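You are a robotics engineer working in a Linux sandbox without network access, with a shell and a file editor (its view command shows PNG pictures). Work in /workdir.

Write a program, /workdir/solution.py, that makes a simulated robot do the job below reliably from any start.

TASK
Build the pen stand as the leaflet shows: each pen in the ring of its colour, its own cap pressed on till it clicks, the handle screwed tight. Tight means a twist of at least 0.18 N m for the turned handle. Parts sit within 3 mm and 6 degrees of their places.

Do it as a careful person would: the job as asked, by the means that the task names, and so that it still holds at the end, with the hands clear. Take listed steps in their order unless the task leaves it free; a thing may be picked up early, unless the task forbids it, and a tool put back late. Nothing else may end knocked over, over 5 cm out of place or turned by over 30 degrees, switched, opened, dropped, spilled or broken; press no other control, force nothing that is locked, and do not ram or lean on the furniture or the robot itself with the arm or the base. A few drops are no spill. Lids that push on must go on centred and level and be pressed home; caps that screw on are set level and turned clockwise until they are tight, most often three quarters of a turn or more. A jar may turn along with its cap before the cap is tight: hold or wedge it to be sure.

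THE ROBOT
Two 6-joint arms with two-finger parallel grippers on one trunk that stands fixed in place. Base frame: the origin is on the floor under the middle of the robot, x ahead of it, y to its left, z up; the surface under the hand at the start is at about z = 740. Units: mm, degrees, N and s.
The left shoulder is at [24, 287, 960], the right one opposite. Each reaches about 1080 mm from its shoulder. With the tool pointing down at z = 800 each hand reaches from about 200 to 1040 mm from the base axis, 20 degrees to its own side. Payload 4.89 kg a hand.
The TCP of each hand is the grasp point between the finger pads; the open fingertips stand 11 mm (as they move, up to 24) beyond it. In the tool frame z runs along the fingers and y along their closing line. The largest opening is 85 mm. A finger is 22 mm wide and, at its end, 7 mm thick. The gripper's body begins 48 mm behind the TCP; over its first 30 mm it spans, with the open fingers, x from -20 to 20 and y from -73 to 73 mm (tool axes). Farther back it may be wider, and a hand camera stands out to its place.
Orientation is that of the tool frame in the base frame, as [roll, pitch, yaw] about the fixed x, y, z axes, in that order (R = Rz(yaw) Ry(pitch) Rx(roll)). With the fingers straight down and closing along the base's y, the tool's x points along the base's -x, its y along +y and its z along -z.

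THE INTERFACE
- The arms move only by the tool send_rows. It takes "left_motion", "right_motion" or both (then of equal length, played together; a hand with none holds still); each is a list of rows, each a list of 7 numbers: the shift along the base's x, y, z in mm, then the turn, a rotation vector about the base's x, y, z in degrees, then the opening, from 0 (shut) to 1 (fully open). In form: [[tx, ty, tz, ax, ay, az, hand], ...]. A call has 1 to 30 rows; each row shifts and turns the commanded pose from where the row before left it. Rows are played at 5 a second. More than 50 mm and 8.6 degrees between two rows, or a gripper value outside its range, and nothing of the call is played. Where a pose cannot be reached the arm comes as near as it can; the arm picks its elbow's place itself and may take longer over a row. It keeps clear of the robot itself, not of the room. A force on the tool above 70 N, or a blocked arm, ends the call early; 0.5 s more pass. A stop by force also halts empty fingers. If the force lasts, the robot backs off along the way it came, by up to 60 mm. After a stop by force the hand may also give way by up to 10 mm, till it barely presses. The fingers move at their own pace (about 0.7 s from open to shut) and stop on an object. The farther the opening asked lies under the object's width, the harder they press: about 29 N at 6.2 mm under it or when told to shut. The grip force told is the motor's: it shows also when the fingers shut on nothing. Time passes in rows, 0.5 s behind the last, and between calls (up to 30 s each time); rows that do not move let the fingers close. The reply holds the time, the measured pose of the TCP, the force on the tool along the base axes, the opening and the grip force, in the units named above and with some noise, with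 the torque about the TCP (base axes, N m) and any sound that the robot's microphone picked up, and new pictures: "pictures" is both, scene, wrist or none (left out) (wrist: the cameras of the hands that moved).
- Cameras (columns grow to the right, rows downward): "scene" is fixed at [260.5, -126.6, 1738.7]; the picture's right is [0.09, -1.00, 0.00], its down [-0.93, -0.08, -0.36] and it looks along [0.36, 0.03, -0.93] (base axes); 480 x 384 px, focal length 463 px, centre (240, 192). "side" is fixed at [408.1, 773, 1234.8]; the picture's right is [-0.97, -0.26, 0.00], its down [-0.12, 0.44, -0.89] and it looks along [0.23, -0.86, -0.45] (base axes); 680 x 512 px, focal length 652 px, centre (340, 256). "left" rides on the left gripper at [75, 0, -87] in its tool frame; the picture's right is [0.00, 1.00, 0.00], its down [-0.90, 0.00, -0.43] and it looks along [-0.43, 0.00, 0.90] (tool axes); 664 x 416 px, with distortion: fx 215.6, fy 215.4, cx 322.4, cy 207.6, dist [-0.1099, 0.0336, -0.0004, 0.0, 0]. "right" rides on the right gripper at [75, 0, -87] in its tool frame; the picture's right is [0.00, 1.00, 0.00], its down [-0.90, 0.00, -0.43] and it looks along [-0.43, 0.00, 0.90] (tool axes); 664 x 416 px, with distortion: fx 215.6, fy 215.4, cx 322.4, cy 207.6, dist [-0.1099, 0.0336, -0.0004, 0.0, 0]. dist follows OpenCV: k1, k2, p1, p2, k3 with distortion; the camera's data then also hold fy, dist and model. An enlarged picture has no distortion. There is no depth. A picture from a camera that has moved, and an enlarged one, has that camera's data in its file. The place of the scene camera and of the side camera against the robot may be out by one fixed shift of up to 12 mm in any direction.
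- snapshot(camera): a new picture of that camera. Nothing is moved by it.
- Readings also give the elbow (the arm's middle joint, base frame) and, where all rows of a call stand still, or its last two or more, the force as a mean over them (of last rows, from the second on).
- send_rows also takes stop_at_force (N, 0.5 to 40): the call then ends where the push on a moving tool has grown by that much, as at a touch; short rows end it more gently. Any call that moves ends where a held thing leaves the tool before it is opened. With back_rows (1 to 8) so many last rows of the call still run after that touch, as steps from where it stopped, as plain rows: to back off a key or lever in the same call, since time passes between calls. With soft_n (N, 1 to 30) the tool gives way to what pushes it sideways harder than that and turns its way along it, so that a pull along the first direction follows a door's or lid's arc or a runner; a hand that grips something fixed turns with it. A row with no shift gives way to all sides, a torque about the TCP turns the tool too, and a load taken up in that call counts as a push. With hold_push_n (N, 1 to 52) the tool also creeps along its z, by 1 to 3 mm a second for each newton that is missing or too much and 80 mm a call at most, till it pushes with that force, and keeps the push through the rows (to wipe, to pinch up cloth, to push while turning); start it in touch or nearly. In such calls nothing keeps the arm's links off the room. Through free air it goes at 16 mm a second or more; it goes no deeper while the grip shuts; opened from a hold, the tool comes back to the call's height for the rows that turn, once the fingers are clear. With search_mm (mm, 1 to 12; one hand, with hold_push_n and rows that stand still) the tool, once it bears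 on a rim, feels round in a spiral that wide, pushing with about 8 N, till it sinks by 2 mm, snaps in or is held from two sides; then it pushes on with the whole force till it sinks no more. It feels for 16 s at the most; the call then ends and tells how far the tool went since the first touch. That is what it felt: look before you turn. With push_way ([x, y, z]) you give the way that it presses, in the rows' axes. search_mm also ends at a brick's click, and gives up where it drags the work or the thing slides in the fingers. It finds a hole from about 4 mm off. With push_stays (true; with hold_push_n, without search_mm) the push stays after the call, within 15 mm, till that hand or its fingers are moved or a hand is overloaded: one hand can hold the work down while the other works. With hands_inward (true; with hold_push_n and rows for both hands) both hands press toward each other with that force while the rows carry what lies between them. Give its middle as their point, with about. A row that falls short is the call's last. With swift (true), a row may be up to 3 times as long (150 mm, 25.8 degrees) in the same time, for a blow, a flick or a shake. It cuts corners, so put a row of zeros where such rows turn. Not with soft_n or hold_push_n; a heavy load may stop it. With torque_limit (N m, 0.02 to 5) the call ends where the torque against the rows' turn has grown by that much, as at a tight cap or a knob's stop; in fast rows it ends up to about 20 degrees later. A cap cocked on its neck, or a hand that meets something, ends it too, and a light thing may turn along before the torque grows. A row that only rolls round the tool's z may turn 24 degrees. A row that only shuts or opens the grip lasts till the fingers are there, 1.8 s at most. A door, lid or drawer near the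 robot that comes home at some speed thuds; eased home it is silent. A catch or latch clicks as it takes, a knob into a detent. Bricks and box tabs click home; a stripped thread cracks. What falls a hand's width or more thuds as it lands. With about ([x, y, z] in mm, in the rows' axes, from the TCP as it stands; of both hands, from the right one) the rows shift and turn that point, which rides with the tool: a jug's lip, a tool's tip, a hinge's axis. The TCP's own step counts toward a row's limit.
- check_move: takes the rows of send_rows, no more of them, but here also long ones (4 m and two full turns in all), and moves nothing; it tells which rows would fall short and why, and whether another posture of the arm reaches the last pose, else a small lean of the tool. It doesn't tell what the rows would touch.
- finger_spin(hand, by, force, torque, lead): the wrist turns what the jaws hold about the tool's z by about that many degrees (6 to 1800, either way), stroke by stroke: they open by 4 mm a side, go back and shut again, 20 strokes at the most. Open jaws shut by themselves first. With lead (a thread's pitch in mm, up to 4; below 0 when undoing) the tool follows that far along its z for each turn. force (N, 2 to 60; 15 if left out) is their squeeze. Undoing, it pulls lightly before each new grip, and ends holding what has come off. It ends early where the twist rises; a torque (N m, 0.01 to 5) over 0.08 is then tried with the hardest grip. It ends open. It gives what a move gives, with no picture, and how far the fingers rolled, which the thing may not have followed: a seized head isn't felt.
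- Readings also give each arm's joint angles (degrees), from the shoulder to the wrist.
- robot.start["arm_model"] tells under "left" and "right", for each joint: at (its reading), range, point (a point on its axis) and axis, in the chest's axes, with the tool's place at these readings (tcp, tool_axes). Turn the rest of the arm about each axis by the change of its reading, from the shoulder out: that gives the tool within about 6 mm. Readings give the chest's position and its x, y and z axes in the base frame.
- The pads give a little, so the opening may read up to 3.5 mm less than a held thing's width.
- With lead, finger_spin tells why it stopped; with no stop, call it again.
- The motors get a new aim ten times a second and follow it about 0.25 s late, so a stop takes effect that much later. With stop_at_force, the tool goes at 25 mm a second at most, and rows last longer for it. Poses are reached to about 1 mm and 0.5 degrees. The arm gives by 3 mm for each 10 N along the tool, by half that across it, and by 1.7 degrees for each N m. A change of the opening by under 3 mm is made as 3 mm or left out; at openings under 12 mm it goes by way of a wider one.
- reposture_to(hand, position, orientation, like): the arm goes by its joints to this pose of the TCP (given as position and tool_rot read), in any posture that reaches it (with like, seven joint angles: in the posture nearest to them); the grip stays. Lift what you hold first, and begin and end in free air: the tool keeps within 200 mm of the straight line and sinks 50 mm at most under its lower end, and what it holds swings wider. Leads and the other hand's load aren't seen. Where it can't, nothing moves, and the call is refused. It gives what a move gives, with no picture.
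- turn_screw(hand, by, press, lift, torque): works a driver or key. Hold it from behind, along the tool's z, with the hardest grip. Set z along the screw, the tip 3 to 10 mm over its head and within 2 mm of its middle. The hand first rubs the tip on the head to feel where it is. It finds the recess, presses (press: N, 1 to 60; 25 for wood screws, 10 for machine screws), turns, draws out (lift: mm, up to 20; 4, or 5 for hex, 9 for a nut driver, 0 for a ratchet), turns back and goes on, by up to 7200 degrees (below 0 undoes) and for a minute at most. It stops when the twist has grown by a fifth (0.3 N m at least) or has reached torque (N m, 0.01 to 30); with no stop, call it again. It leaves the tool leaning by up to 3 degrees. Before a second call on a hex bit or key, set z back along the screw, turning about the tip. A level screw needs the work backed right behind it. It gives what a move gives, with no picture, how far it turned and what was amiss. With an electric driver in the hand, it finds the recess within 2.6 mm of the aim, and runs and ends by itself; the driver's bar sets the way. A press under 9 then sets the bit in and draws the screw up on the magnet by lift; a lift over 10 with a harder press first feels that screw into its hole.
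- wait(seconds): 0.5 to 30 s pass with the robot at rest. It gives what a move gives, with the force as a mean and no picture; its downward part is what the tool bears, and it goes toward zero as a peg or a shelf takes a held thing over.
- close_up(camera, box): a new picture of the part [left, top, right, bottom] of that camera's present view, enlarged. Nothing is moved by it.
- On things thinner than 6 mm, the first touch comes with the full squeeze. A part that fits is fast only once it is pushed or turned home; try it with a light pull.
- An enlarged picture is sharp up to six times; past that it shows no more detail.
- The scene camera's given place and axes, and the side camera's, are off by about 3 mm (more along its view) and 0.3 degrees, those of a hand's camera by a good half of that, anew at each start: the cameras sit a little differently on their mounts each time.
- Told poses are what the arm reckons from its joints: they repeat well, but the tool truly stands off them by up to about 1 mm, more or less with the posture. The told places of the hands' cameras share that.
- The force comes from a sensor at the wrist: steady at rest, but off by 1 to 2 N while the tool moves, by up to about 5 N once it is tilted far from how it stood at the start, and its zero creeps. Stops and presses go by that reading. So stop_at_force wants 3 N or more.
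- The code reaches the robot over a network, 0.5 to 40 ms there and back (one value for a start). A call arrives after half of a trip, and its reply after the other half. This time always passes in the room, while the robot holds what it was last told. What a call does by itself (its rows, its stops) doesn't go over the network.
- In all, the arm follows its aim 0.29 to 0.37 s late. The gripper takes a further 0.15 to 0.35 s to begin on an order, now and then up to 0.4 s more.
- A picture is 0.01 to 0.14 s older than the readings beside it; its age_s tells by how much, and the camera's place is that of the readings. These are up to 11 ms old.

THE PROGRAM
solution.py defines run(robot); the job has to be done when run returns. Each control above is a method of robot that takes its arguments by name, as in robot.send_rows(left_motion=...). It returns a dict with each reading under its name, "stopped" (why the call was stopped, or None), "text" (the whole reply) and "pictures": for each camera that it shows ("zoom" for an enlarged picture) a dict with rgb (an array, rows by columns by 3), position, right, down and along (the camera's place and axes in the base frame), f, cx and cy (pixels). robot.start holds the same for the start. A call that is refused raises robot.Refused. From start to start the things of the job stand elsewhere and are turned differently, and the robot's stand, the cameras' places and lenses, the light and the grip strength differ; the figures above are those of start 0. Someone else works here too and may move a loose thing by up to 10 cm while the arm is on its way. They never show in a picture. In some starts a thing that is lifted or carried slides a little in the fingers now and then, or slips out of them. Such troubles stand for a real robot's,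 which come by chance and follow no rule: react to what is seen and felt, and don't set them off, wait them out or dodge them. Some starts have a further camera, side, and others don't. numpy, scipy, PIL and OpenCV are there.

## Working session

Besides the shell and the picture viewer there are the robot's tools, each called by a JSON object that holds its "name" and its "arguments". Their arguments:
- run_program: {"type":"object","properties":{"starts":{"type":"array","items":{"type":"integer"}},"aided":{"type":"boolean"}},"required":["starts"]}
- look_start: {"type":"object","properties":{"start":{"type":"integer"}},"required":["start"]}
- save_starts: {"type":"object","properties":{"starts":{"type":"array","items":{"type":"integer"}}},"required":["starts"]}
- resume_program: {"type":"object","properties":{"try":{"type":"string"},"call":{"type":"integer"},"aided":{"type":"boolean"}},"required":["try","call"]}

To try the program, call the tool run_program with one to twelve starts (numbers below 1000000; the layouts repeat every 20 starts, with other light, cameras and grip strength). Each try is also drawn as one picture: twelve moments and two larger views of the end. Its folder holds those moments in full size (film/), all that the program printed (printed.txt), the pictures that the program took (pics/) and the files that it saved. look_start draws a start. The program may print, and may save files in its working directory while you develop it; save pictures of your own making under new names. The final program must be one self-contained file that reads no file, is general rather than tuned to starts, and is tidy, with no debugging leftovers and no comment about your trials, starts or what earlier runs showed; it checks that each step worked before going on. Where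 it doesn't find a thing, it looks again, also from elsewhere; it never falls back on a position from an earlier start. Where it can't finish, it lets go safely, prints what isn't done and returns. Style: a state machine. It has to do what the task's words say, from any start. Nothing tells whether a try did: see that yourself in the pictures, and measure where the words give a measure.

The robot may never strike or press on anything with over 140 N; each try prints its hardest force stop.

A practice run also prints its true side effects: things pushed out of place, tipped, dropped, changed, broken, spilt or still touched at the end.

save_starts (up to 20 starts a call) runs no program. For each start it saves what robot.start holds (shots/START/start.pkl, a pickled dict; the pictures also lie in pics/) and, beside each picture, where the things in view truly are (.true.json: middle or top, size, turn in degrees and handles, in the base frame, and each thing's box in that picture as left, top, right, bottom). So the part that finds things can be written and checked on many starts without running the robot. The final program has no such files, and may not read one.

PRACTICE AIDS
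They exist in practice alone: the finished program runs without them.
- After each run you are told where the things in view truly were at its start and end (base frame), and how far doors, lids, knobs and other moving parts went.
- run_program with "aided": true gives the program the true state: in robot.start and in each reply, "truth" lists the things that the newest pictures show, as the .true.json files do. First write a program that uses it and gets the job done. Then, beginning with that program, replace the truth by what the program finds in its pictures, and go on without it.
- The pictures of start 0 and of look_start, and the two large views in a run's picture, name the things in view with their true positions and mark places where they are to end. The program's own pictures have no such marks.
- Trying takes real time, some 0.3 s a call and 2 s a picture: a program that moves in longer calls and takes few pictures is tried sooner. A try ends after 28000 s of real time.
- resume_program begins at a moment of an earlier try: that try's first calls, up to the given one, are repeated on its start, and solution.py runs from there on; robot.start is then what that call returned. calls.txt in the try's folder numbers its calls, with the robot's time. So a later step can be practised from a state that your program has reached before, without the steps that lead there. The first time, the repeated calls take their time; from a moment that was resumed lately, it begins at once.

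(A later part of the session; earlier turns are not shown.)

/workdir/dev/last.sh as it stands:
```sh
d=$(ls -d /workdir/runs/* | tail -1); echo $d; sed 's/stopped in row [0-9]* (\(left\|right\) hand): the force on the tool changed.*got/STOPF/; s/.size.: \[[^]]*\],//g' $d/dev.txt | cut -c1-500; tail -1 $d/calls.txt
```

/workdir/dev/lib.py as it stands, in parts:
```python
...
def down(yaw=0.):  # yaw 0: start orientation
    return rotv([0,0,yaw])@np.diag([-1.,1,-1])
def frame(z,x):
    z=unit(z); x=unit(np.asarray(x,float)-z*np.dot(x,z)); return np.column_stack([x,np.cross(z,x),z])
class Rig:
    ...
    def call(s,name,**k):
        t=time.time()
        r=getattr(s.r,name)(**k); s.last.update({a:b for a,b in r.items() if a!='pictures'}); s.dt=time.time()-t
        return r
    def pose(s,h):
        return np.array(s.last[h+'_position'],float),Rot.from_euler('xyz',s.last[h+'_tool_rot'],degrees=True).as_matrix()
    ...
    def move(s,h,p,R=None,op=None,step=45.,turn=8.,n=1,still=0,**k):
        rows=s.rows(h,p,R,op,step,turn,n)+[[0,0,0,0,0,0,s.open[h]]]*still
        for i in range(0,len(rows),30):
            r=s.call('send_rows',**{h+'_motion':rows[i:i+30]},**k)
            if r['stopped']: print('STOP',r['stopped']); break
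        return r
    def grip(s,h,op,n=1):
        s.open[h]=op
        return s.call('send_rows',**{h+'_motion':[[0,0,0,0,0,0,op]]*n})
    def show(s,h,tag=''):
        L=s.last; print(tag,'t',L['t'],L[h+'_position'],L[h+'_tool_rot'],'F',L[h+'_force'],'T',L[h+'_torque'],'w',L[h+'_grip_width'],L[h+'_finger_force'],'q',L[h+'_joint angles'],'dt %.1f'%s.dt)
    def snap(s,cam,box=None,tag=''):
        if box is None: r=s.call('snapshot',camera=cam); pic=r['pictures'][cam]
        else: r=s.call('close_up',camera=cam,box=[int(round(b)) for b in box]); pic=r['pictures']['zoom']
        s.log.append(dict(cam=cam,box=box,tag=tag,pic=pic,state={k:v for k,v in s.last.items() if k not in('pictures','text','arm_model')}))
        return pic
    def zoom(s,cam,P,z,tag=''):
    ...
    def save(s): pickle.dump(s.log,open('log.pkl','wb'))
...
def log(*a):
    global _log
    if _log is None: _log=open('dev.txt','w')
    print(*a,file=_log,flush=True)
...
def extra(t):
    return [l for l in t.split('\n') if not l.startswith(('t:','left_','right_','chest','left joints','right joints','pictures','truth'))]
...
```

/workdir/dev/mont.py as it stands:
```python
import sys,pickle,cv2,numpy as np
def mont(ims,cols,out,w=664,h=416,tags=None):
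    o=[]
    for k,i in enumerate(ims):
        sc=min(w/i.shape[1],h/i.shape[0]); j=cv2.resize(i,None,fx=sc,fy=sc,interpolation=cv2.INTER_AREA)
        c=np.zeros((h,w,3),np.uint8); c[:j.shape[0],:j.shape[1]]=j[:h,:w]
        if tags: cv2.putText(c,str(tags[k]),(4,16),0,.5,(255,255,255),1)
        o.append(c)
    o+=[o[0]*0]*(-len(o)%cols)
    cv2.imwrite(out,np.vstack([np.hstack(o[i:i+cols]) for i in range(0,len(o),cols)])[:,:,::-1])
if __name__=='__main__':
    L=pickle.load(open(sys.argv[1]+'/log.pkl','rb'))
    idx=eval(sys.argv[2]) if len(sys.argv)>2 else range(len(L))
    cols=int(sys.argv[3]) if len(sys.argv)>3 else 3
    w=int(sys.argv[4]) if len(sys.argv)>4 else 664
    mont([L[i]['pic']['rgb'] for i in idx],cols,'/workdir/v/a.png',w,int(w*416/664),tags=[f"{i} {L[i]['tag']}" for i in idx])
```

View /workdir/v/a.png

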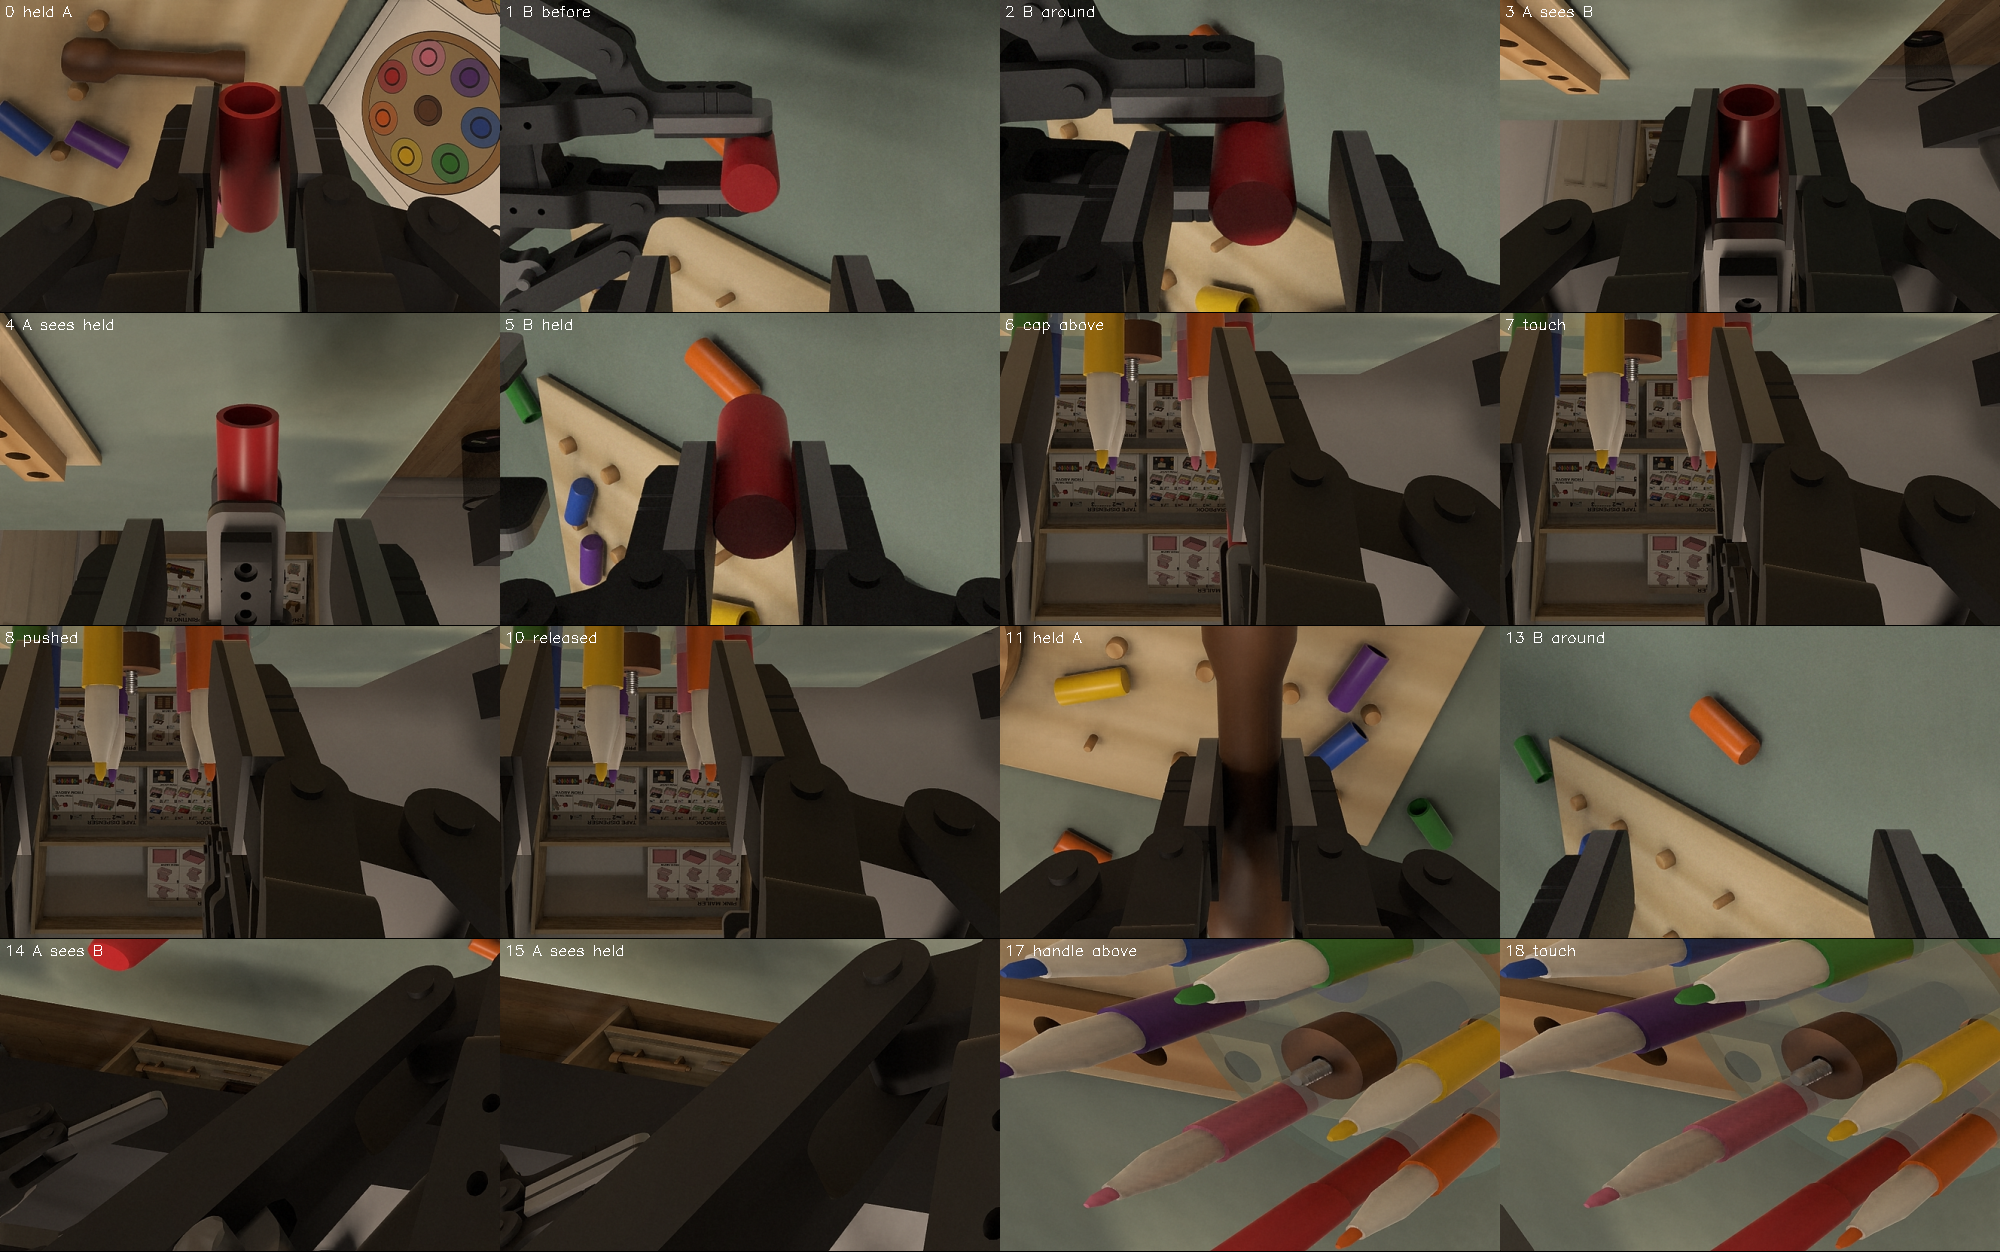

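```bash
cd /workdir; cat > solution.py <<'EOF'
import sys,pickle; sys.path.insert(0,'/workdir/dev')
from lib import *
def run(robot):
    st=pickle.load(open('/workdir/shots/0/start.pkl','rb')); robot.start['pictures']=st['pictures']
    g=Rig(robot); g.open['left']=0
    B=np.array([650,-20,775.]); off=np.array([-.2,.6,0])
    try:
        R=down(135)
        g.move('right',[650,-250,950],down(90),op=1)
        g.move('left',[450,20,1010],down(0))
        g.both((B+off+[0,0,235],R),([650,-190,850],frame([0,1,-1],[0,-1,-1]),1)); g.land('left',B+off+[0,0,205],R)
        g.zoom('right',B+[0,0,90],4,'handle above'); g.zoom('left',B+[0,0,130],3,'handle above')
        g.move('left',B+off+[0,0,170],R,stop_at_force=5); g.show('left','touch'); g.zoom('right',B+[0,0,70],6,'touch')
        r=g.call('send_rows',left_motion=[[0]*7]*4,hold_push_n=8); g.show('left','push'); g.zoom('right',B+[0,0,70],6,'push')
        for k in range(10):
            for j in range(4):
                r=g.call('send_rows',left_motion=[[0,0,0,0,0,-15,0]]*5,hold_push_n=8,torque_limit=.3); g.show('left','turn')
                if r['stopped']: break
            if k<2 or r['stopped']: g.zoom('right',B+[0,0,70],6,'turned')
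            if r['stopped']: break
            g.grip('left',.5); p,_=g.pose('left')
            g.call('send_rows',left_motion=[[0,0,0,0,0,20,.5]]*15); g.grip('left',0); g.show('left','regrip')
    finally: g.save()
EOF
```

```text
(no output)
```

{"name": "resume_program", "arguments": {"try": "010_start0", "call": 147}}

```text
start 0: the program ran to its end; ended at 317 s after 46 calls; force stops 0; side effects: pen handle is still touched; picture: runs/011_start0/film.png
truly, at the start (base frame, mm): wooden sleeve middle [686.0, 106.0, 771.0], turned 100.0 degrees; clear guide disc middle [756.0, 290.0, 761.0], turned 4.0 degrees; red paint pen middle [595.0, 139.0, 812.0], turned -90.0 degrees; orange paint pen middle [775.0, 115.0, 812.0], turned -90.0 degrees; yellow paint pen middle [595.0, 280.0, 812.0], turned -90.0 degrees; green paint pen middle [720.0, 115.0, 812.0], turned -90.0 degrees; blue paint pen middle [595.0, 186.0, 812.0], turned -90.0 degrees; purple paint pen middle [595.0, 92.0, 812.0], turned -90.0 degrees; pink paint pen middle [595.0, 233.0, 812.0], turned -90.0 degrees; red pen cap middle [741.0, -145.0, 759.0], turned 22.0 degrees; orange pen cap middle [487.0, -151.0, 748.0], turned 157.0 degrees; yellow pen cap middle [638.0, -141.0, 759.0], turned 27.0 degrees; green pen cap middle [587.0, -398.0, 748.0], turned -38.0 degrees; blue pen cap middle [636.0, -301.0, 759.0], turned -117.0 degrees; purple pen cap middle [688.0, -295.0, 759.0], turned -103.0 degrees; pink pen cap middle [775.0, -326.0, 759.0], turned -38.0 degrees
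truly, at the end (base frame, mm): wooden sleeve middle [650.0, -20.0, 795.0], turned 107.0 degrees; clear guide disc middle [650.0, -19.0, 825.0], turned 13.0 degrees; red paint pen middle [600.0, -21.0, 824.0], turned -79.0 degrees; orange paint pen middle [619.0, -59.0, 824.0], turned -91.0 degrees; yellow paint pen middle [661.0, -68.0, 824.0], turned -90.0 degrees; green paint pen middle [696.0, -41.0, 824.0], turned -91.0 degrees; blue paint pen middle [695.0, 2.0, 824.0], turned -90.0 degrees; purple paint pen middle [660.0, 29.0, 824.0], turned -82.0 degrees; pink paint pen middle [618.0, 18.0, 824.0], turned -84.0 degrees; red pen cap middle [741.0, -145.0, 759.0], turned 22.0 degrees; orange pen cap middle [487.0, -151.0, 748.0], turned 157.0 degrees; yellow pen cap middle [638.0, -141.0, 759.0], turned 27.0 degrees; green pen cap middle [587.0, -398.0, 748.0], turned -38.0 degrees; blue pen cap middle [636.0, -301.0, 759.0], turned -117.0 degrees; purple pen cap middle [688.0, -295.0, 759.0], turned -103.0 degrees; pink pen cap middle [775.0, -326.0, 759.0], turned -38.0 degrees
STOP stopped in row 1 (left hand): the force on the tool changed by as much as was asked; the commanded pose now lies on the row's line, as far along as the tool got
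```

```bash
cd /workdir; bash dev/last.sh; d=$(ls -d runs/* | tail -1); python3 dev/mont.py $d "range(len(L))" 4 500
```

```text
/workdir/runs/011_start0
touch l t 253.3 [650.2, -19.1, 962.8] [179.8, -0.3, -45.0] F [-1.1, 0.1, -0.2] T [0.01, -0.14, -0.01] w 27.3 29.0 q7 161.1 dt 0.9 STOPF
push l t 254.9 [649.9, -20.8, 955.4] [179.8, -0.6, -45.1] F [-1.3, -4.2, 11.4] T [-0.11, -0.1, -0.02] w 27.3 28.3 q7 161.1 dt 1.1
turn l t 256.6 [649.6, -21.1, 955.1] [-179.9, -0.4, -119.8] F [-3.7, -4.3, 8.5] T [-0.2, -0.03, 0.03] w 27.3 28.6 q7 86.3 dt 1.9
turn l t 258.3 [649.5, -20.6, 954.9] [-179.7, -0.2, 165.2] F [-3.5, -3.9, 8.2] T [0.0, -0.01, 0.02] w 27.3 28.8 q7 11.4 dt 2.0
turn l t 260.0 [649.9, -20.4, 954.8] [-179.9, 0.1, 90.3] F [-3.0, -1.4, 7.2] T [-0.08, 0.01, 0.03] w 27.3 29.6 q7 -63.6 dt 1.9
turn l t 261.7 [650.1, -20.1, 954.7] [179.6, 0.0, 15.1] F [-0.1, -3.9, 6.5] T [0.02, -0.01, 0.02] w 27.3 28.2 q7 -138.7 dt 2.0
regrip l t 268.6 [649.1, -19.7, 951.0] [179.8, 0.0, -45.1] F [-2.4, -1.8, 0.6] T [-0.09, 0.0, 0.0] w 26.8 28.6 q7 161.1 dt 1.0
turn l t 270.5 [650.3, -19.3, 950.9] [-179.9, -0.2, -119.9] F [-1.0, -1.3, 8.3] T [0.02, -0.01, 0.02] w 26.8 28.7 q7 86.2 dt 2.0
turn l t 272.4 [651.2, -21.0, 950.6] [-179.8, 0.2, 165.2] F [1.3, -4.2, 7.3] T [-0.22, -0.19, 0.01] w 26.8 28.3 q7 11.4 dt 2.1
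turn l t 274.2 [649.9, -21.4, 950.2] [-180.0, 0.4, 90.0] F [-2.7, -5.4, 9.9] T [-0.28, 0.03, 0.01] w 26.8 29.1 q7 -63.8 dt 2.3
turn l t 275.9 [649.0, -20.6, 950.0] [179.8, 0.1, 15.0] F [-5.8, -3.3, 8.7] T [0.02, 0.01, 0.01] w 26.8 28.5 q7 -138.8 dt 2.1
regrip l t 282.6 [649.3, -20.0, 946.1] [179.8, 0.0, -45.0] F [-2.5, -2.1, 0.2] T [-0.01, -0.04, -0.03] w 26.8 28.7 q7 161.2 dt 0.9
turn l t 284.3 [650.3, -19.7, 945.8] [179.9, -0.1, -119.7] F [0.0, -2.2, 7.7] T [0.02, 0.06, 0.02] w 26.8 29.2 q7 86.5 dt 2.3
turn l t 286.0 [650.7, -20.3, 946.0] [-179.8, 0.0, 165.2] F [-0.4, -3.8, 7.8] T [-0.07, 0.04, 0.02] w 26.8 28.9 q7 11.4 dt 2.4
turn l t 287.7 [650.1, -21.3, 945.5] [-180.0, 0.1, 90.4] F [-0.9, -4.7, 8.0] T [-0.17, 0.07, 0.01] w 26.8 28.5 q7 -63.4 dt 2.3
turn l t 289.4 [649.1, -20.6, 945.1] [179.8, 0.1, 15.4] F [-3.2, -3.2, 8.3] T [-0.04, 0.06, 0.02] w 26.8 29.4 q7 -138.4 dt 2.5
regrip l t 296.7 [649.4, -19.8, 941.0] [179.8, 0.0, -45.1] F [-2.5, -1.8, 0.5] T [-0.04, -0.07, -0.02] w 26.8 29.3 q7 161.0 dt 1.6
turn l t 298.5 [650.4, -19.6, 940.8] [179.9, 0.0, -120.0] F [-0.7, -2.1, 7.9] T [0.01, 0.02, 0.01] w 26.8 29.4 q7 86.1 dt 2.7
turn l t 300.2 [650.8, -20.7, 940.4] [-180.0, 0.1, 165.2] F [2.4, -3.0, 7.5] T [-0.01, 0.04, 0.01] w 26.8 28.9 q7 11.5 dt 2.7
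turn l t 301.8 [650.0, -21.3, 940.5] [180.0, 0.1, 90.3] F [-0.7, -4.5, 7.2] T [-0.24, 0.11, 0.02] w 26.8 28.8 q7 -63.4 dt 2.5
turn l t 303.5 [649.1, -20.6, 940.1] [179.8, 0.0, 15.2] F [-3.4, -3.5, 7.8] T [-0.02, 0.01, 0.01] w 26.8 28.4 q7 -138.6 dt 2.7
regrip l t 310.4 [649.3, -19.6, 936.3] [179.8, -0.1, -44.9] F [-2.9, -1.5, 0.5] T [-0.03, -0.13, -0.03] w 26.8 28.2 q7 161.3 dt 1.2
turn l t 312.1 [650.4, -19.5, 936.0] [179.9, 0.0, -119.7] F [-0.2, 0.1, 5.7] T [-0.01, -0.02, 0.02] w 26.8 28.6 q7 86.5 dt 2.5
turn l t 313.8 [650.9, -20.4, 935.9] [-180.0, 0.1, 165.5] F [2.4, -3.3, 7.5] T [0.02, 0.07, 0.01] w 26.8 28.8 q7 11.7 dt 2.6
turn l t 315.5 [649.8, -21.3, 935.6] [179.9, 0.1, 90.3] F [-1.7, -3.6, 7.7] T [-0.26, -0.01, 0.04] w 26.8 29.2 q7 -63.4 dt 2.4
turn l t 316.9 [649.8, -20.1, 934.9] [179.8, 0.2, 47.8] F [-1.4, 1.0, 0.4] T [-0.04, -0.13, -0.25] w 26.8 28.5 q7 -106.1 dt 1.8 stopped in row 5 (left hand): the torque grew by the amount asked; the commanded pose is now the measured one
193 317.0 s close_up
```

View /workdir/v/a.png

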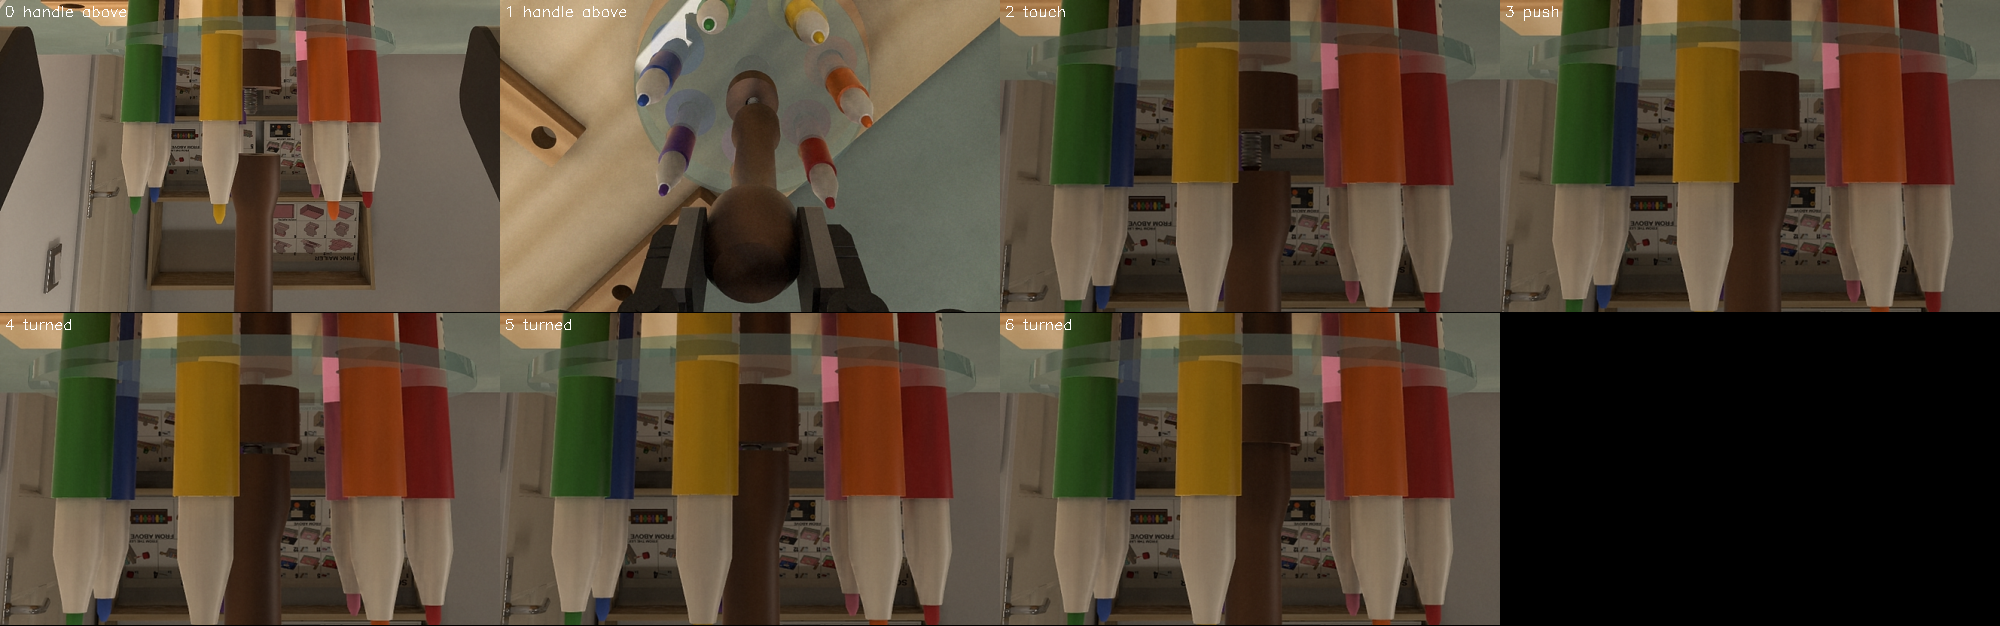

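```bash
cd /workdir; cat > solution.py <<'EOF'
import sys,pickle; sys.path.insert(0,'/workdir/dev')
from lib import *
def run(robot):
    g=Rig(robot); g.open['left']=0
    for k in range(45):
        r=g.call('send_rows',left_motion=[[0,0,0,0,0,-3 if k<25 else -6,0]]+[[0]*7]*2); log(k,r['left_joint angles'][6],r['left_torque'],r['left_position'][2],r['left_force'][2],extra(r['text']))
EOF
```

```text
(no output)
```

{"name": "resume_program", "arguments": {"try": "011_start0", "call": 191}}

```text
start 0: the program ran to its end; ended at 368 s after 45 calls; force stops 0; side effects: pen handle is still touched; picture: runs/012_start0/film.png
truly, at the start (base frame, mm): wooden sleeve middle [686.0, 106.0, 771.0], turned 100.0 degrees; clear guide disc middle [756.0, 290.0, 761.0], turned 4.0 degrees; red paint pen middle [595.0, 139.0, 812.0], turned -90.0 degrees; orange paint pen middle [775.0, 115.0, 812.0], turned -90.0 degrees; yellow paint pen middle [595.0, 280.0, 812.0], turned -90.0 degrees; green paint pen middle [720.0, 115.0, 812.0], turned -90.0 degrees; blue paint pen middle [595.0, 186.0, 812.0], turned -90.0 degrees; purple paint pen middle [595.0, 92.0, 812.0], turned -90.0 degrees; pink paint pen middle [595.0, 233.0, 812.0], turned -90.0 degrees; red pen cap middle [741.0, -145.0, 759.0], turned 22.0 degrees; orange pen cap middle [487.0, -151.0, 748.0], turned 157.0 degrees; yellow pen cap middle [638.0, -141.0, 759.0], turned 27.0 degrees; green pen cap middle [587.0, -398.0, 748.0], turned -38.0 degrees; blue pen cap middle [636.0, -301.0, 759.0], turned -117.0 degrees; purple pen cap middle [688.0, -295.0, 759.0], turned -103.0 degrees; pink pen cap middle [775.0, -326.0, 759.0], turned -38.0 degrees
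truly, at the end (base frame, mm): wooden sleeve middle [650.0, -24.0, 799.0], turned 102.0 degrees; clear guide disc middle [649.0, -26.0, 830.0], turned 8.0 degrees; red paint pen middle [599.0, -22.0, 827.0], turned -83.0 degrees; orange paint pen middle [615.0, -63.0, 825.0], turned -95.0 degrees; yellow paint pen middle [656.0, -75.0, 826.0], turned -95.0 degrees; green paint pen middle [693.0, -51.0, 829.0], turned -95.0 degrees; blue paint pen middle [695.0, -8.0, 831.0], turned -94.0 degrees; purple paint pen middle [663.0, 21.0, 831.0], turned -86.0 degrees; pink paint pen middle [621.0, 15.0, 829.0], turned -88.0 degrees; red pen cap middle [741.0, -145.0, 759.0], turned 22.0 degrees; orange pen cap middle [487.0, -151.0, 748.0], turned 157.0 degrees; yellow pen cap middle [638.0, -141.0, 759.0], turned 27.0 degrees; green pen cap middle [587.0, -398.0, 748.0], turned -38.0 degrees; blue pen cap middle [636.0, -301.0, 759.0], turned -117.0 degrees; purple pen cap middle [688.0, -295.0, 759.0], turned -103.0 degrees; pink pen cap middle [775.0, -326.0, 759.0], turned -38.0 degrees
```

```bash
cd /workdir; bash dev/last.sh | tr '\n' ';'
```

```text
/workdir/runs/012_start0;0 -66.6 [-0.25, 0.02, 0.03] 935.6 7.4 [];1 -69.7 [0.01, 0.04, 0.03] 935.6 8.3 [];2 -72.8 [-0.16, -0.04, 0.04] 935.6 7.9 [];3 -75.6 [-0.24, 0.01, 0.06] 935.6 7.6 [];4 -78.5 [-0.05, 0.02, 0.06] 935.6 7.9 [];5 -81.5 [0.03, -0.04, 0.09] 935.7 7.9 [];6 -84.3 [-0.24, -0.07, 0.11] 935.6 7.9 [];7 -87.3 [0.02, 0.03, 0.11] 935.7 8.2 [];8 -90.3 [-0.24, -0.05, 0.15] 935.7 8.5 [];9 -93.4 [0.03, 0.03, 0.2] 935.7 8.7 [];10 -96.2 [0.01, 0.01, 0.22] 935.7 8.5 [];11 -99.5 [-0.04, 0.02, 0.26] 935.6 7.7 [];12 -102.1 [0.05, 0.0, 0.3] 935.6 7.9 [];13 -105.4 [-0.07, -0.01, 0.3] 935.5 8.0 [];14 -108.3 [-0.01, -0.03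, 0.28] 935.4 8.1 [];15 -111.2 [0.04, 0.0, 0.29] 935.2 8.0 [];16 -114.3 [0.06, 0.03, 0.26] 935.0 6.2 [];17 -117.2 [0.06, -0.04, 0.24] 934.5 5.8 [];18 -120.4 [0.02, 0.02, 0.2] 934.3 5.7 [];19 -123.6 [0.05, -0.05, 0.16] 934.1 5.9 [];20 -126.4 [0.0, -0.08, 0.13] 934.0 6.1 [];21 -129.6 [-0.02, -0.03, 0.06] 933.8 6.0 [];22 -132.4 [-0.01, -0.04, 0.13] 933.7 4.0 [];23 -135.2 [-0.05, -0.06, 0.27] 933.7 4.5 [];24 -138.1 [0.03, -0.04, 0.33] 933.6 4.3 [];25 -144.4 [0.0, -0.03, 0.32] 933.6 3.9 [];26 -150.2 [-0.06, -0.04, 0.24] 933.4 4.3 [];27 -156.2 [-0.02, -0.09, 0.18] 933.2 4.1 [];28 -162.7 [-0.03, -0.06, 0.1] 933.1 3.3 [];29 -168.3 [-0.05, -0.11, 0.28] 932.6 3.3 [];30 -174.3 [0.0, -0.09, 0.32] 932.5 2.9 [];31 -174.8 [0.0, -0.05, 0.31] 932.5 3.1 ['left hand out of reach, approached as far as the arm can: row 1 (row 1: joint 6 at its end (1 is at the shoulder); short by 1.0 mm and 5.0 degrees)'];32 -175.3 [-0.13, 0.03, 0.08] 932.7 3.2 ['left hand out of reach, approached as far as the arm can: row 1 (row 1: joint 6 at its end (1 is at the shoulder); short by 1.0 mm and 6.0 degrees)'];33 -175.5 [-0.23, -0.05, 0.07] 932.9 3.2 ['left hand out of reach, approached as far as the arm can: row 1 (row 1: joint 6 at its end (1 is at the shoulder); short by 1.0 mm and 6.0 degrees)'];34 -175.5 [-0.18, -0.07, 0.03] 933.1 3.2 ['left hand out of reach, approached as far as the arm can: row 1 (row 1: joint 6 at its end (1 is at the shoulder); short by 1.0 mm and 6.0 degrees)'];35 -175.5 [-0.18, 0.0, 0.0] 933.7 4.9 ['left hand out of reach, approached as far as the arm can: row 1 (row 1: joint 6 at its end (1 is at the shoulder); short by 1.0 mm and 6.0 degrees)'];36 -175.2 [0.01, -0.07, -0.01] 934.3 6.3 ['left hand out of reach, approached as far as the arm can: row 1 (row 1: joint 6 at its end (1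 is at the shoulder); short by 1.0 mm and 6.0 degrees)'];37 -175.6 [0.05, -0.27, 0.02] 934.4 6.8 ['left hand out of reach, approached as far as the arm can: row 1 (row 1: joint 6 at its end (1 is at the shoulder); short by 1.0 mm and 6.0 degrees)'];38 -175.4 [0.12, -0.05, -0.06] 934.9 7.8 ['left hand out of reach, approached as far as the arm can: row 1 (row 1: joint 6 at its end (1 is at the shoulder); short by 1.0 mm and 6.0 degrees)'];39 -175.2 [0.14, -0.21, -0.03] 935.1 6.6 ['left hand out of reach, approached as far as the arm can: row 1 (row 1: joint 6 at its end (1 is at the shoulder); short by 1.0 mm and 6.0 degrees)'];40 -175.1 [0.03, -0.21, -0.02] 935.3 9.0 ['left hand out of reach, approached as far as the arm can: row 1 (row 1: joint 6 at its end (1 is at the shoulder); short by 1.0 mm and 6.0 degrees)'];41 -175.4 [0.01, -0.28, -0.01] 935.6 8.5 ['left hand out of reach, approached as far as the arm can: row 1 (row 1: joint 6 at its end (1 is at the shoulder); short by 1.0 mm and 6.0 degrees)'];42 -175.3 [0.09, -0.26, -0.01] 936.0 9.0 ['left hand out of reach, approached as far as the arm can: row 1 (row 1: joint 6 at its end (1 is at the shoulder); short by 1.0 mm and 6.0 degrees)'];43 -175.3 [0.15, -0.26, -0.03] 936.0 8.7 ['left hand out of reach, approached as far as the arm can: row 1 (row 1: joint 6 at its end (1 is at the shoulder); short by 1.0 mm and 6.0 degrees)'];44 -175.5 [0.07, -0.23, -0.04] 936.5 10.7 ['left hand out of reach, approached as far as the arm can: row 1 (row 1: joint 6 at its end (1 is at the shoulder); short by 1.0 mm and 6.0 degrees)'];236 368.1 s send_rows;
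```

```bash
cd /workdir; cat > solution.py <<'EOF'
import sys,pickle; sys.path.insert(0,'/workdir/dev')
from lib import *
def run(robot):
    g=Rig(robot); g.open['left']=0
    def tr():
        g.snap('right'); log('   ',[(g.truth(n+' paint pen') or {}).get(k) for n in ('green','red') for k in ('centre','yaw')])
    for k in range(24):
        r=g.call('send_rows',left_motion=[[0,0,0,0,0,-3,0]]+[[0]*7]*2); log(k,r['left_joint angles'][6],r['left_torque'][2],r['left_position'][2],r['left_force'][2],extra(r['text']))
        if k in(0,8,10,12,14,17,20,23): tr()
EOF
```

```text
(no output)
```

{"name": "resume_program", "arguments": {"try": "011_start0", "call": 191, "aided": true}}

```text
start 0: the program ran to its end; ended at 347 s after 32 calls; force stops 0; side effects: pen handle is still touched; picture: runs/013_start0/film.png
truly, at the start (base frame, mm): wooden sleeve middle [686.0, 106.0, 771.0], turned 100.0 degrees; clear guide disc middle [756.0, 290.0, 761.0], turned 4.0 degrees; red paint pen middle [595.0, 139.0, 812.0], turned -90.0 degrees; orange paint pen middle [775.0, 115.0, 812.0], turned -90.0 degrees; yellow paint pen middle [595.0, 280.0, 812.0], turned -90.0 degrees; green paint pen middle [720.0, 115.0, 812.0], turned -90.0 degrees; blue paint pen middle [595.0, 186.0, 812.0], turned -90.0 degrees; purple paint pen middle [595.0, 92.0, 812.0], turned -90.0 degrees; pink paint pen middle [595.0, 233.0, 812.0], turned -90.0 degrees; red pen cap middle [741.0, -145.0, 759.0], turned 22.0 degrees; orange pen cap middle [487.0, -151.0, 748.0], turned 157.0 degrees; yellow pen cap middle [638.0, -141.0, 759.0], turned 27.0 degrees; green pen cap middle [587.0, -398.0, 748.0], turned -38.0 degrees; blue pen cap middle [636.0,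 -301.0, 759.0], turned -117.0 degrees; purple pen cap middle [688.0, -295.0, 759.0], turned -103.0 degrees; pink pen cap middle [775.0, -326.0, 759.0], turned -38.0 degrees
truly, at the end (base frame, mm): wooden sleeve middle [650.0, -18.0, 795.0], turned 105.0 degrees; clear guide disc middle [650.0, -18.0, 825.0], turned 11.0 degrees; red paint pen middle [600.0, -17.0, 824.0], turned -80.0 degrees; orange paint pen middle [618.0, -57.0, 824.0], turned -92.0 degrees; yellow paint pen middle [660.0, -67.0, 824.0], turned -92.0 degrees; green paint pen middle [696.0, -41.0, 824.0], turned -92.0 degrees; blue paint pen middle [696.0, 2.0, 824.0], turned -91.0 degrees; purple paint pen middle [662.0, 30.0, 824.0], turned -83.0 degrees; pink paint pen middle [620.0, 21.0, 824.0], turned -85.0 degrees; red pen cap middle [741.0, -145.0, 759.0], turned 22.0 degrees; orange pen cap middle [487.0, -151.0, 748.0], turned 157.0 degrees; yellow pen cap middle [638.0, -141.0, 759.0], turned 27.0 degrees; green pen cap middle [587.0, -398.0, 748.0], turned -38.0 degrees; blue pen cap middle [636.0, -301.0, 759.0], turned -117.0 degrees; purple pen cap middle [688.0, -295.0, 759.0], turned -103.0 degrees; pink pen cap middle [775.0, -326.0, 759.0], turned -38.0 degrees
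```

```bash
cd /workdir; bash dev/last.sh | tr '\n' ';'; sed -n '154,160p' runs/011_start0/calls.txt; cat > solution.py <<'EOF'
import sys,pickle; sys.path.insert(0,'/workdir/dev')
from lib import *
def run(robot):
    g=Rig(robot); g.open['left']=0
    def tr():
        g.snap('right'); log('   ',[(g.truth(n+' paint pen') or {}).get(k) for n in ('green','red') for k in ('centre','yaw')])
    g.call('send_rows',left_motion=[[0,0,0,0,0,-15,0]]*10,hold_push_n=8,torque_limit=.1); g.show('left','turn'); tr()
    for k in range(2):
        r=g.call('finger_spin',hand='left',by=1800,force=20,torque=.24,lead=1.); g.show('left','spin'); tr()
    p,R=g.pose('left')
    g.grip('left',0); g.show('left','grip')
    for k in range(8):
        r=g.call('send_rows',left_motion=[[0,0,0,0,0,-1,0]]+[[0]*7]*2); log(k,r['left_joint angles'][6],r['left_torque'][2],r['left_position'][2],r['left_force'][2],extra(r['text']))
    tr()
EOF
```

```text
/workdir/runs/013_start0;0 -66.6 0.03 935.6 7.4 [];    [[696.0, -41.0, 824.0], -90.0, [600.0, -21.0, 824.0], -78.0];1 -69.5 0.04 935.6 7.7 [];2 -72.6 0.02 935.6 8.1 [];3 -75.6 0.05 935.6 7.7 [];4 -78.5 0.07 935.6 8.0 [];5 -81.5 0.08 935.6 7.9 [];6 -84.5 0.11 935.6 8.1 [];7 -87.4 0.1 935.7 8.2 [];8 -90.3 0.14 935.7 8.2 [];    [[695.0, -41.0, 824.0], -91.0, [599.0, -19.0, 824.0], -79.0];9 -93.3 0.17 935.7 8.2 [];10 -96.4 0.21 935.7 8.2 [];    [[695.0, -41.0, 824.0], -91.0, [599.0, -19.0, 824.0], -79.0];11 -99.3 0.22 935.5 8.4 [];12 -102.3 0.31 935.4 8.5 [];    [[695.0, -41.0, 824.0], -91.0, [599.0, -18.0, 824.0], -80.0];13 -105.3 0.3 935.4 8.1 [];14 -108.4 0.29 935.3 8.3 [];    [[695.0, -41.0, 824.0], -92.0, [600.0, -18.0, 824.0], -80.0];15 -111.2 0.31 935.1 7.7 [];16 -114.4 0.24 934.8 6.5 [];17 -117.2 0.27 934.5 6.0 [];    [[696.0, -41.0, 824.0], -92.0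, [600.0, -17.0, 824.0], -80.0];18 -120.4 0.21 934.3 6.0 [];19 -123.5 0.21 934.1 5.9 [];20 -126.4 0.2 934.0 4.7 [];    [[696.0, -41.0, 824.0], -92.0, [600.0, -17.0, 824.0], -80.0];21 -129.5 0.15 933.8 4.2 [];22 -132.4 0.13 933.7 3.8 [];23 -135.3 0.23 933.7 4.3 [];    [[696.0, -41.0, 824.0], -92.0, [600.0, -17.0, 824.0], -80.0];223 346.9 s snapshot;154 251.6 s close_up
155 253.3 s send_rows
156 253.4 s close_up
157 254.9 s send_rows
158 254.9 s close_up
159 256.6 s send_rows
160 258.3 s send_rows
```

{"name": "resume_program", "arguments": {"try": "011_start0", "call": 158, "aided": true}}

```text
start 0: the program ran to its end; ended at 372 s after 16 calls; force stops 0; side effects: pen handle is still touched; picture: runs/014_start0/film.png
truly, at the start (base frame, mm): wooden sleeve middle [686.0, 106.0, 771.0], turned 100.0 degrees; clear guide disc middle [756.0, 290.0, 761.0], turned 4.0 degrees; red paint pen middle [595.0, 139.0, 812.0], turned -90.0 degrees; orange paint pen middle [775.0, 115.0, 812.0], turned -90.0 degrees; yellow paint pen middle [595.0, 280.0, 812.0], turned -90.0 degrees; green paint pen middle [720.0, 115.0, 812.0], turned -90.0 degrees; blue paint pen middle [595.0, 186.0, 812.0], turned -90.0 degrees; purple paint pen middle [595.0, 92.0, 812.0], turned -90.0 degrees; pink paint pen middle [595.0, 233.0, 812.0], turned -90.0 degrees; red pen cap middle [741.0, -145.0, 759.0], turned 22.0 degrees; orange pen cap middle [487.0, -151.0, 748.0], turned 157.0 degrees; yellow pen cap middle [638.0, -141.0, 759.0], turned 27.0 degrees; green pen cap middle [587.0, -398.0, 748.0], turned -38.0 degrees; blue pen cap middle [636.0, -301.0, 759.0], turned -117.0 degrees; purple pen cap middle [688.0, -295.0, 759.0], turned -103.0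 degrees; pink pen cap middle [775.0, -326.0, 759.0], turned -38.0 degrees
truly, at the end (base frame, mm): wooden sleeve middle [650.0, -20.0, 795.0], turned 107.0 degrees; clear guide disc middle [650.0, -20.0, 825.0], turned 14.0 degrees; red paint pen middle [600.0, -22.0, 824.0], turned -78.0 degrees; orange paint pen middle [619.0, -60.0, 824.0], turned -90.0 degrees; yellow paint pen middle [661.0, -69.0, 824.0], turned -90.0 degrees; green paint pen middle [696.0, -41.0, 824.0], turned -90.0 degrees; blue paint pen middle [695.0, 1.0, 824.0], turned -90.0 degrees; purple paint pen middle [660.0, 28.0, 824.0], turned -81.0 degrees; pink paint pen middle [618.0, 18.0, 824.0], turned -83.0 degrees; red pen cap middle [741.0, -145.0, 759.0], turned 22.0 degrees; orange pen cap middle [487.0, -151.0, 748.0], turned 157.0 degrees; yellow pen cap middle [638.0, -141.0, 759.0], turned 27.0 degrees; green pen cap middle [587.0, -398.0, 748.0], turned -38.0 degrees; blue pen cap middle [636.0, -301.0, 759.0], turned -117.0 degrees; purple pen cap middle [688.0, -295.0, 759.0], turned -103.0 degrees; pink pen cap middle [775.0, -326.0, 759.0], turned -38.0 degrees
```

```bash
cd /workdir; bash dev/last.sh
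```

```text
/workdir/runs/014_start0
turn l t 257.6 [649.6, -20.7, 954.9] [-179.8, -0.3, 165.1] F [-3.4, -4.0, 9.3] T [-0.23, 0.03, 0.02] w 27.3 28.6 q7 11.3 dt 3.8
    [[696.0, -42.0, 824.0], -90.0, [600.0, -22.0, 824.0], -78.0]
spin l t 323.1 [650.2, -20.8, 952.1] [179.8, -0.1, 4.6] F [-0.7, 0.8, 0.5] T [-0.1, -0.12, -0.01] w 40.8 0.1 q7 -149.1 dt 50.9 fingers rolled: 1060.0 strokes: 7
    [[696.0, -41.0, 824.0], -90.0, [600.0, -22.0, 824.0], -78.0]
spin l t 360.5 [649.9, -20.8, 952.1] [-179.9, 0.5, 169.8] F [-0.7, 0.2, 0.1] T [-0.02, -0.07, -0.02] w 41.1 0.0 q7 16.1 dt 27.4 fingers rolled: 227.0 strokes: 4 stopped: the twist at the wrist rose to the torque asked for
    [[696.0, -41.0, 824.0], -90.0, [600.0, -22.0, 824.0], -78.0]
grip l t 361.8 [649.9, -20.8, 952.2] [-179.9, 0.5, 169.8] F [-0.7, 0.2, 0.4] T [-0.04, -0.07, -0.03] w 27.3 28.7 q7 16.1 dt 0.8
0 15.6 0.26 952.2 0.3 []
1 14.7 0.26 952.2 0.3 []
2 13.7 0.29 952.2 0.2 []
3 12.7 0.31 952.2 0.4 []
4 11.7 0.35 952.2 0.1 []
5 10.7 0.33 952.2 0.2 []
6 9.7 0.27 952.2 0.0 []
7 8.6 0.27 952.2 0.0 []
    [[696.0, -41.0, 824.0], -90.0, [600.0, -22.0, 824.0], -78.0]
174 372.1 s snapshot
```

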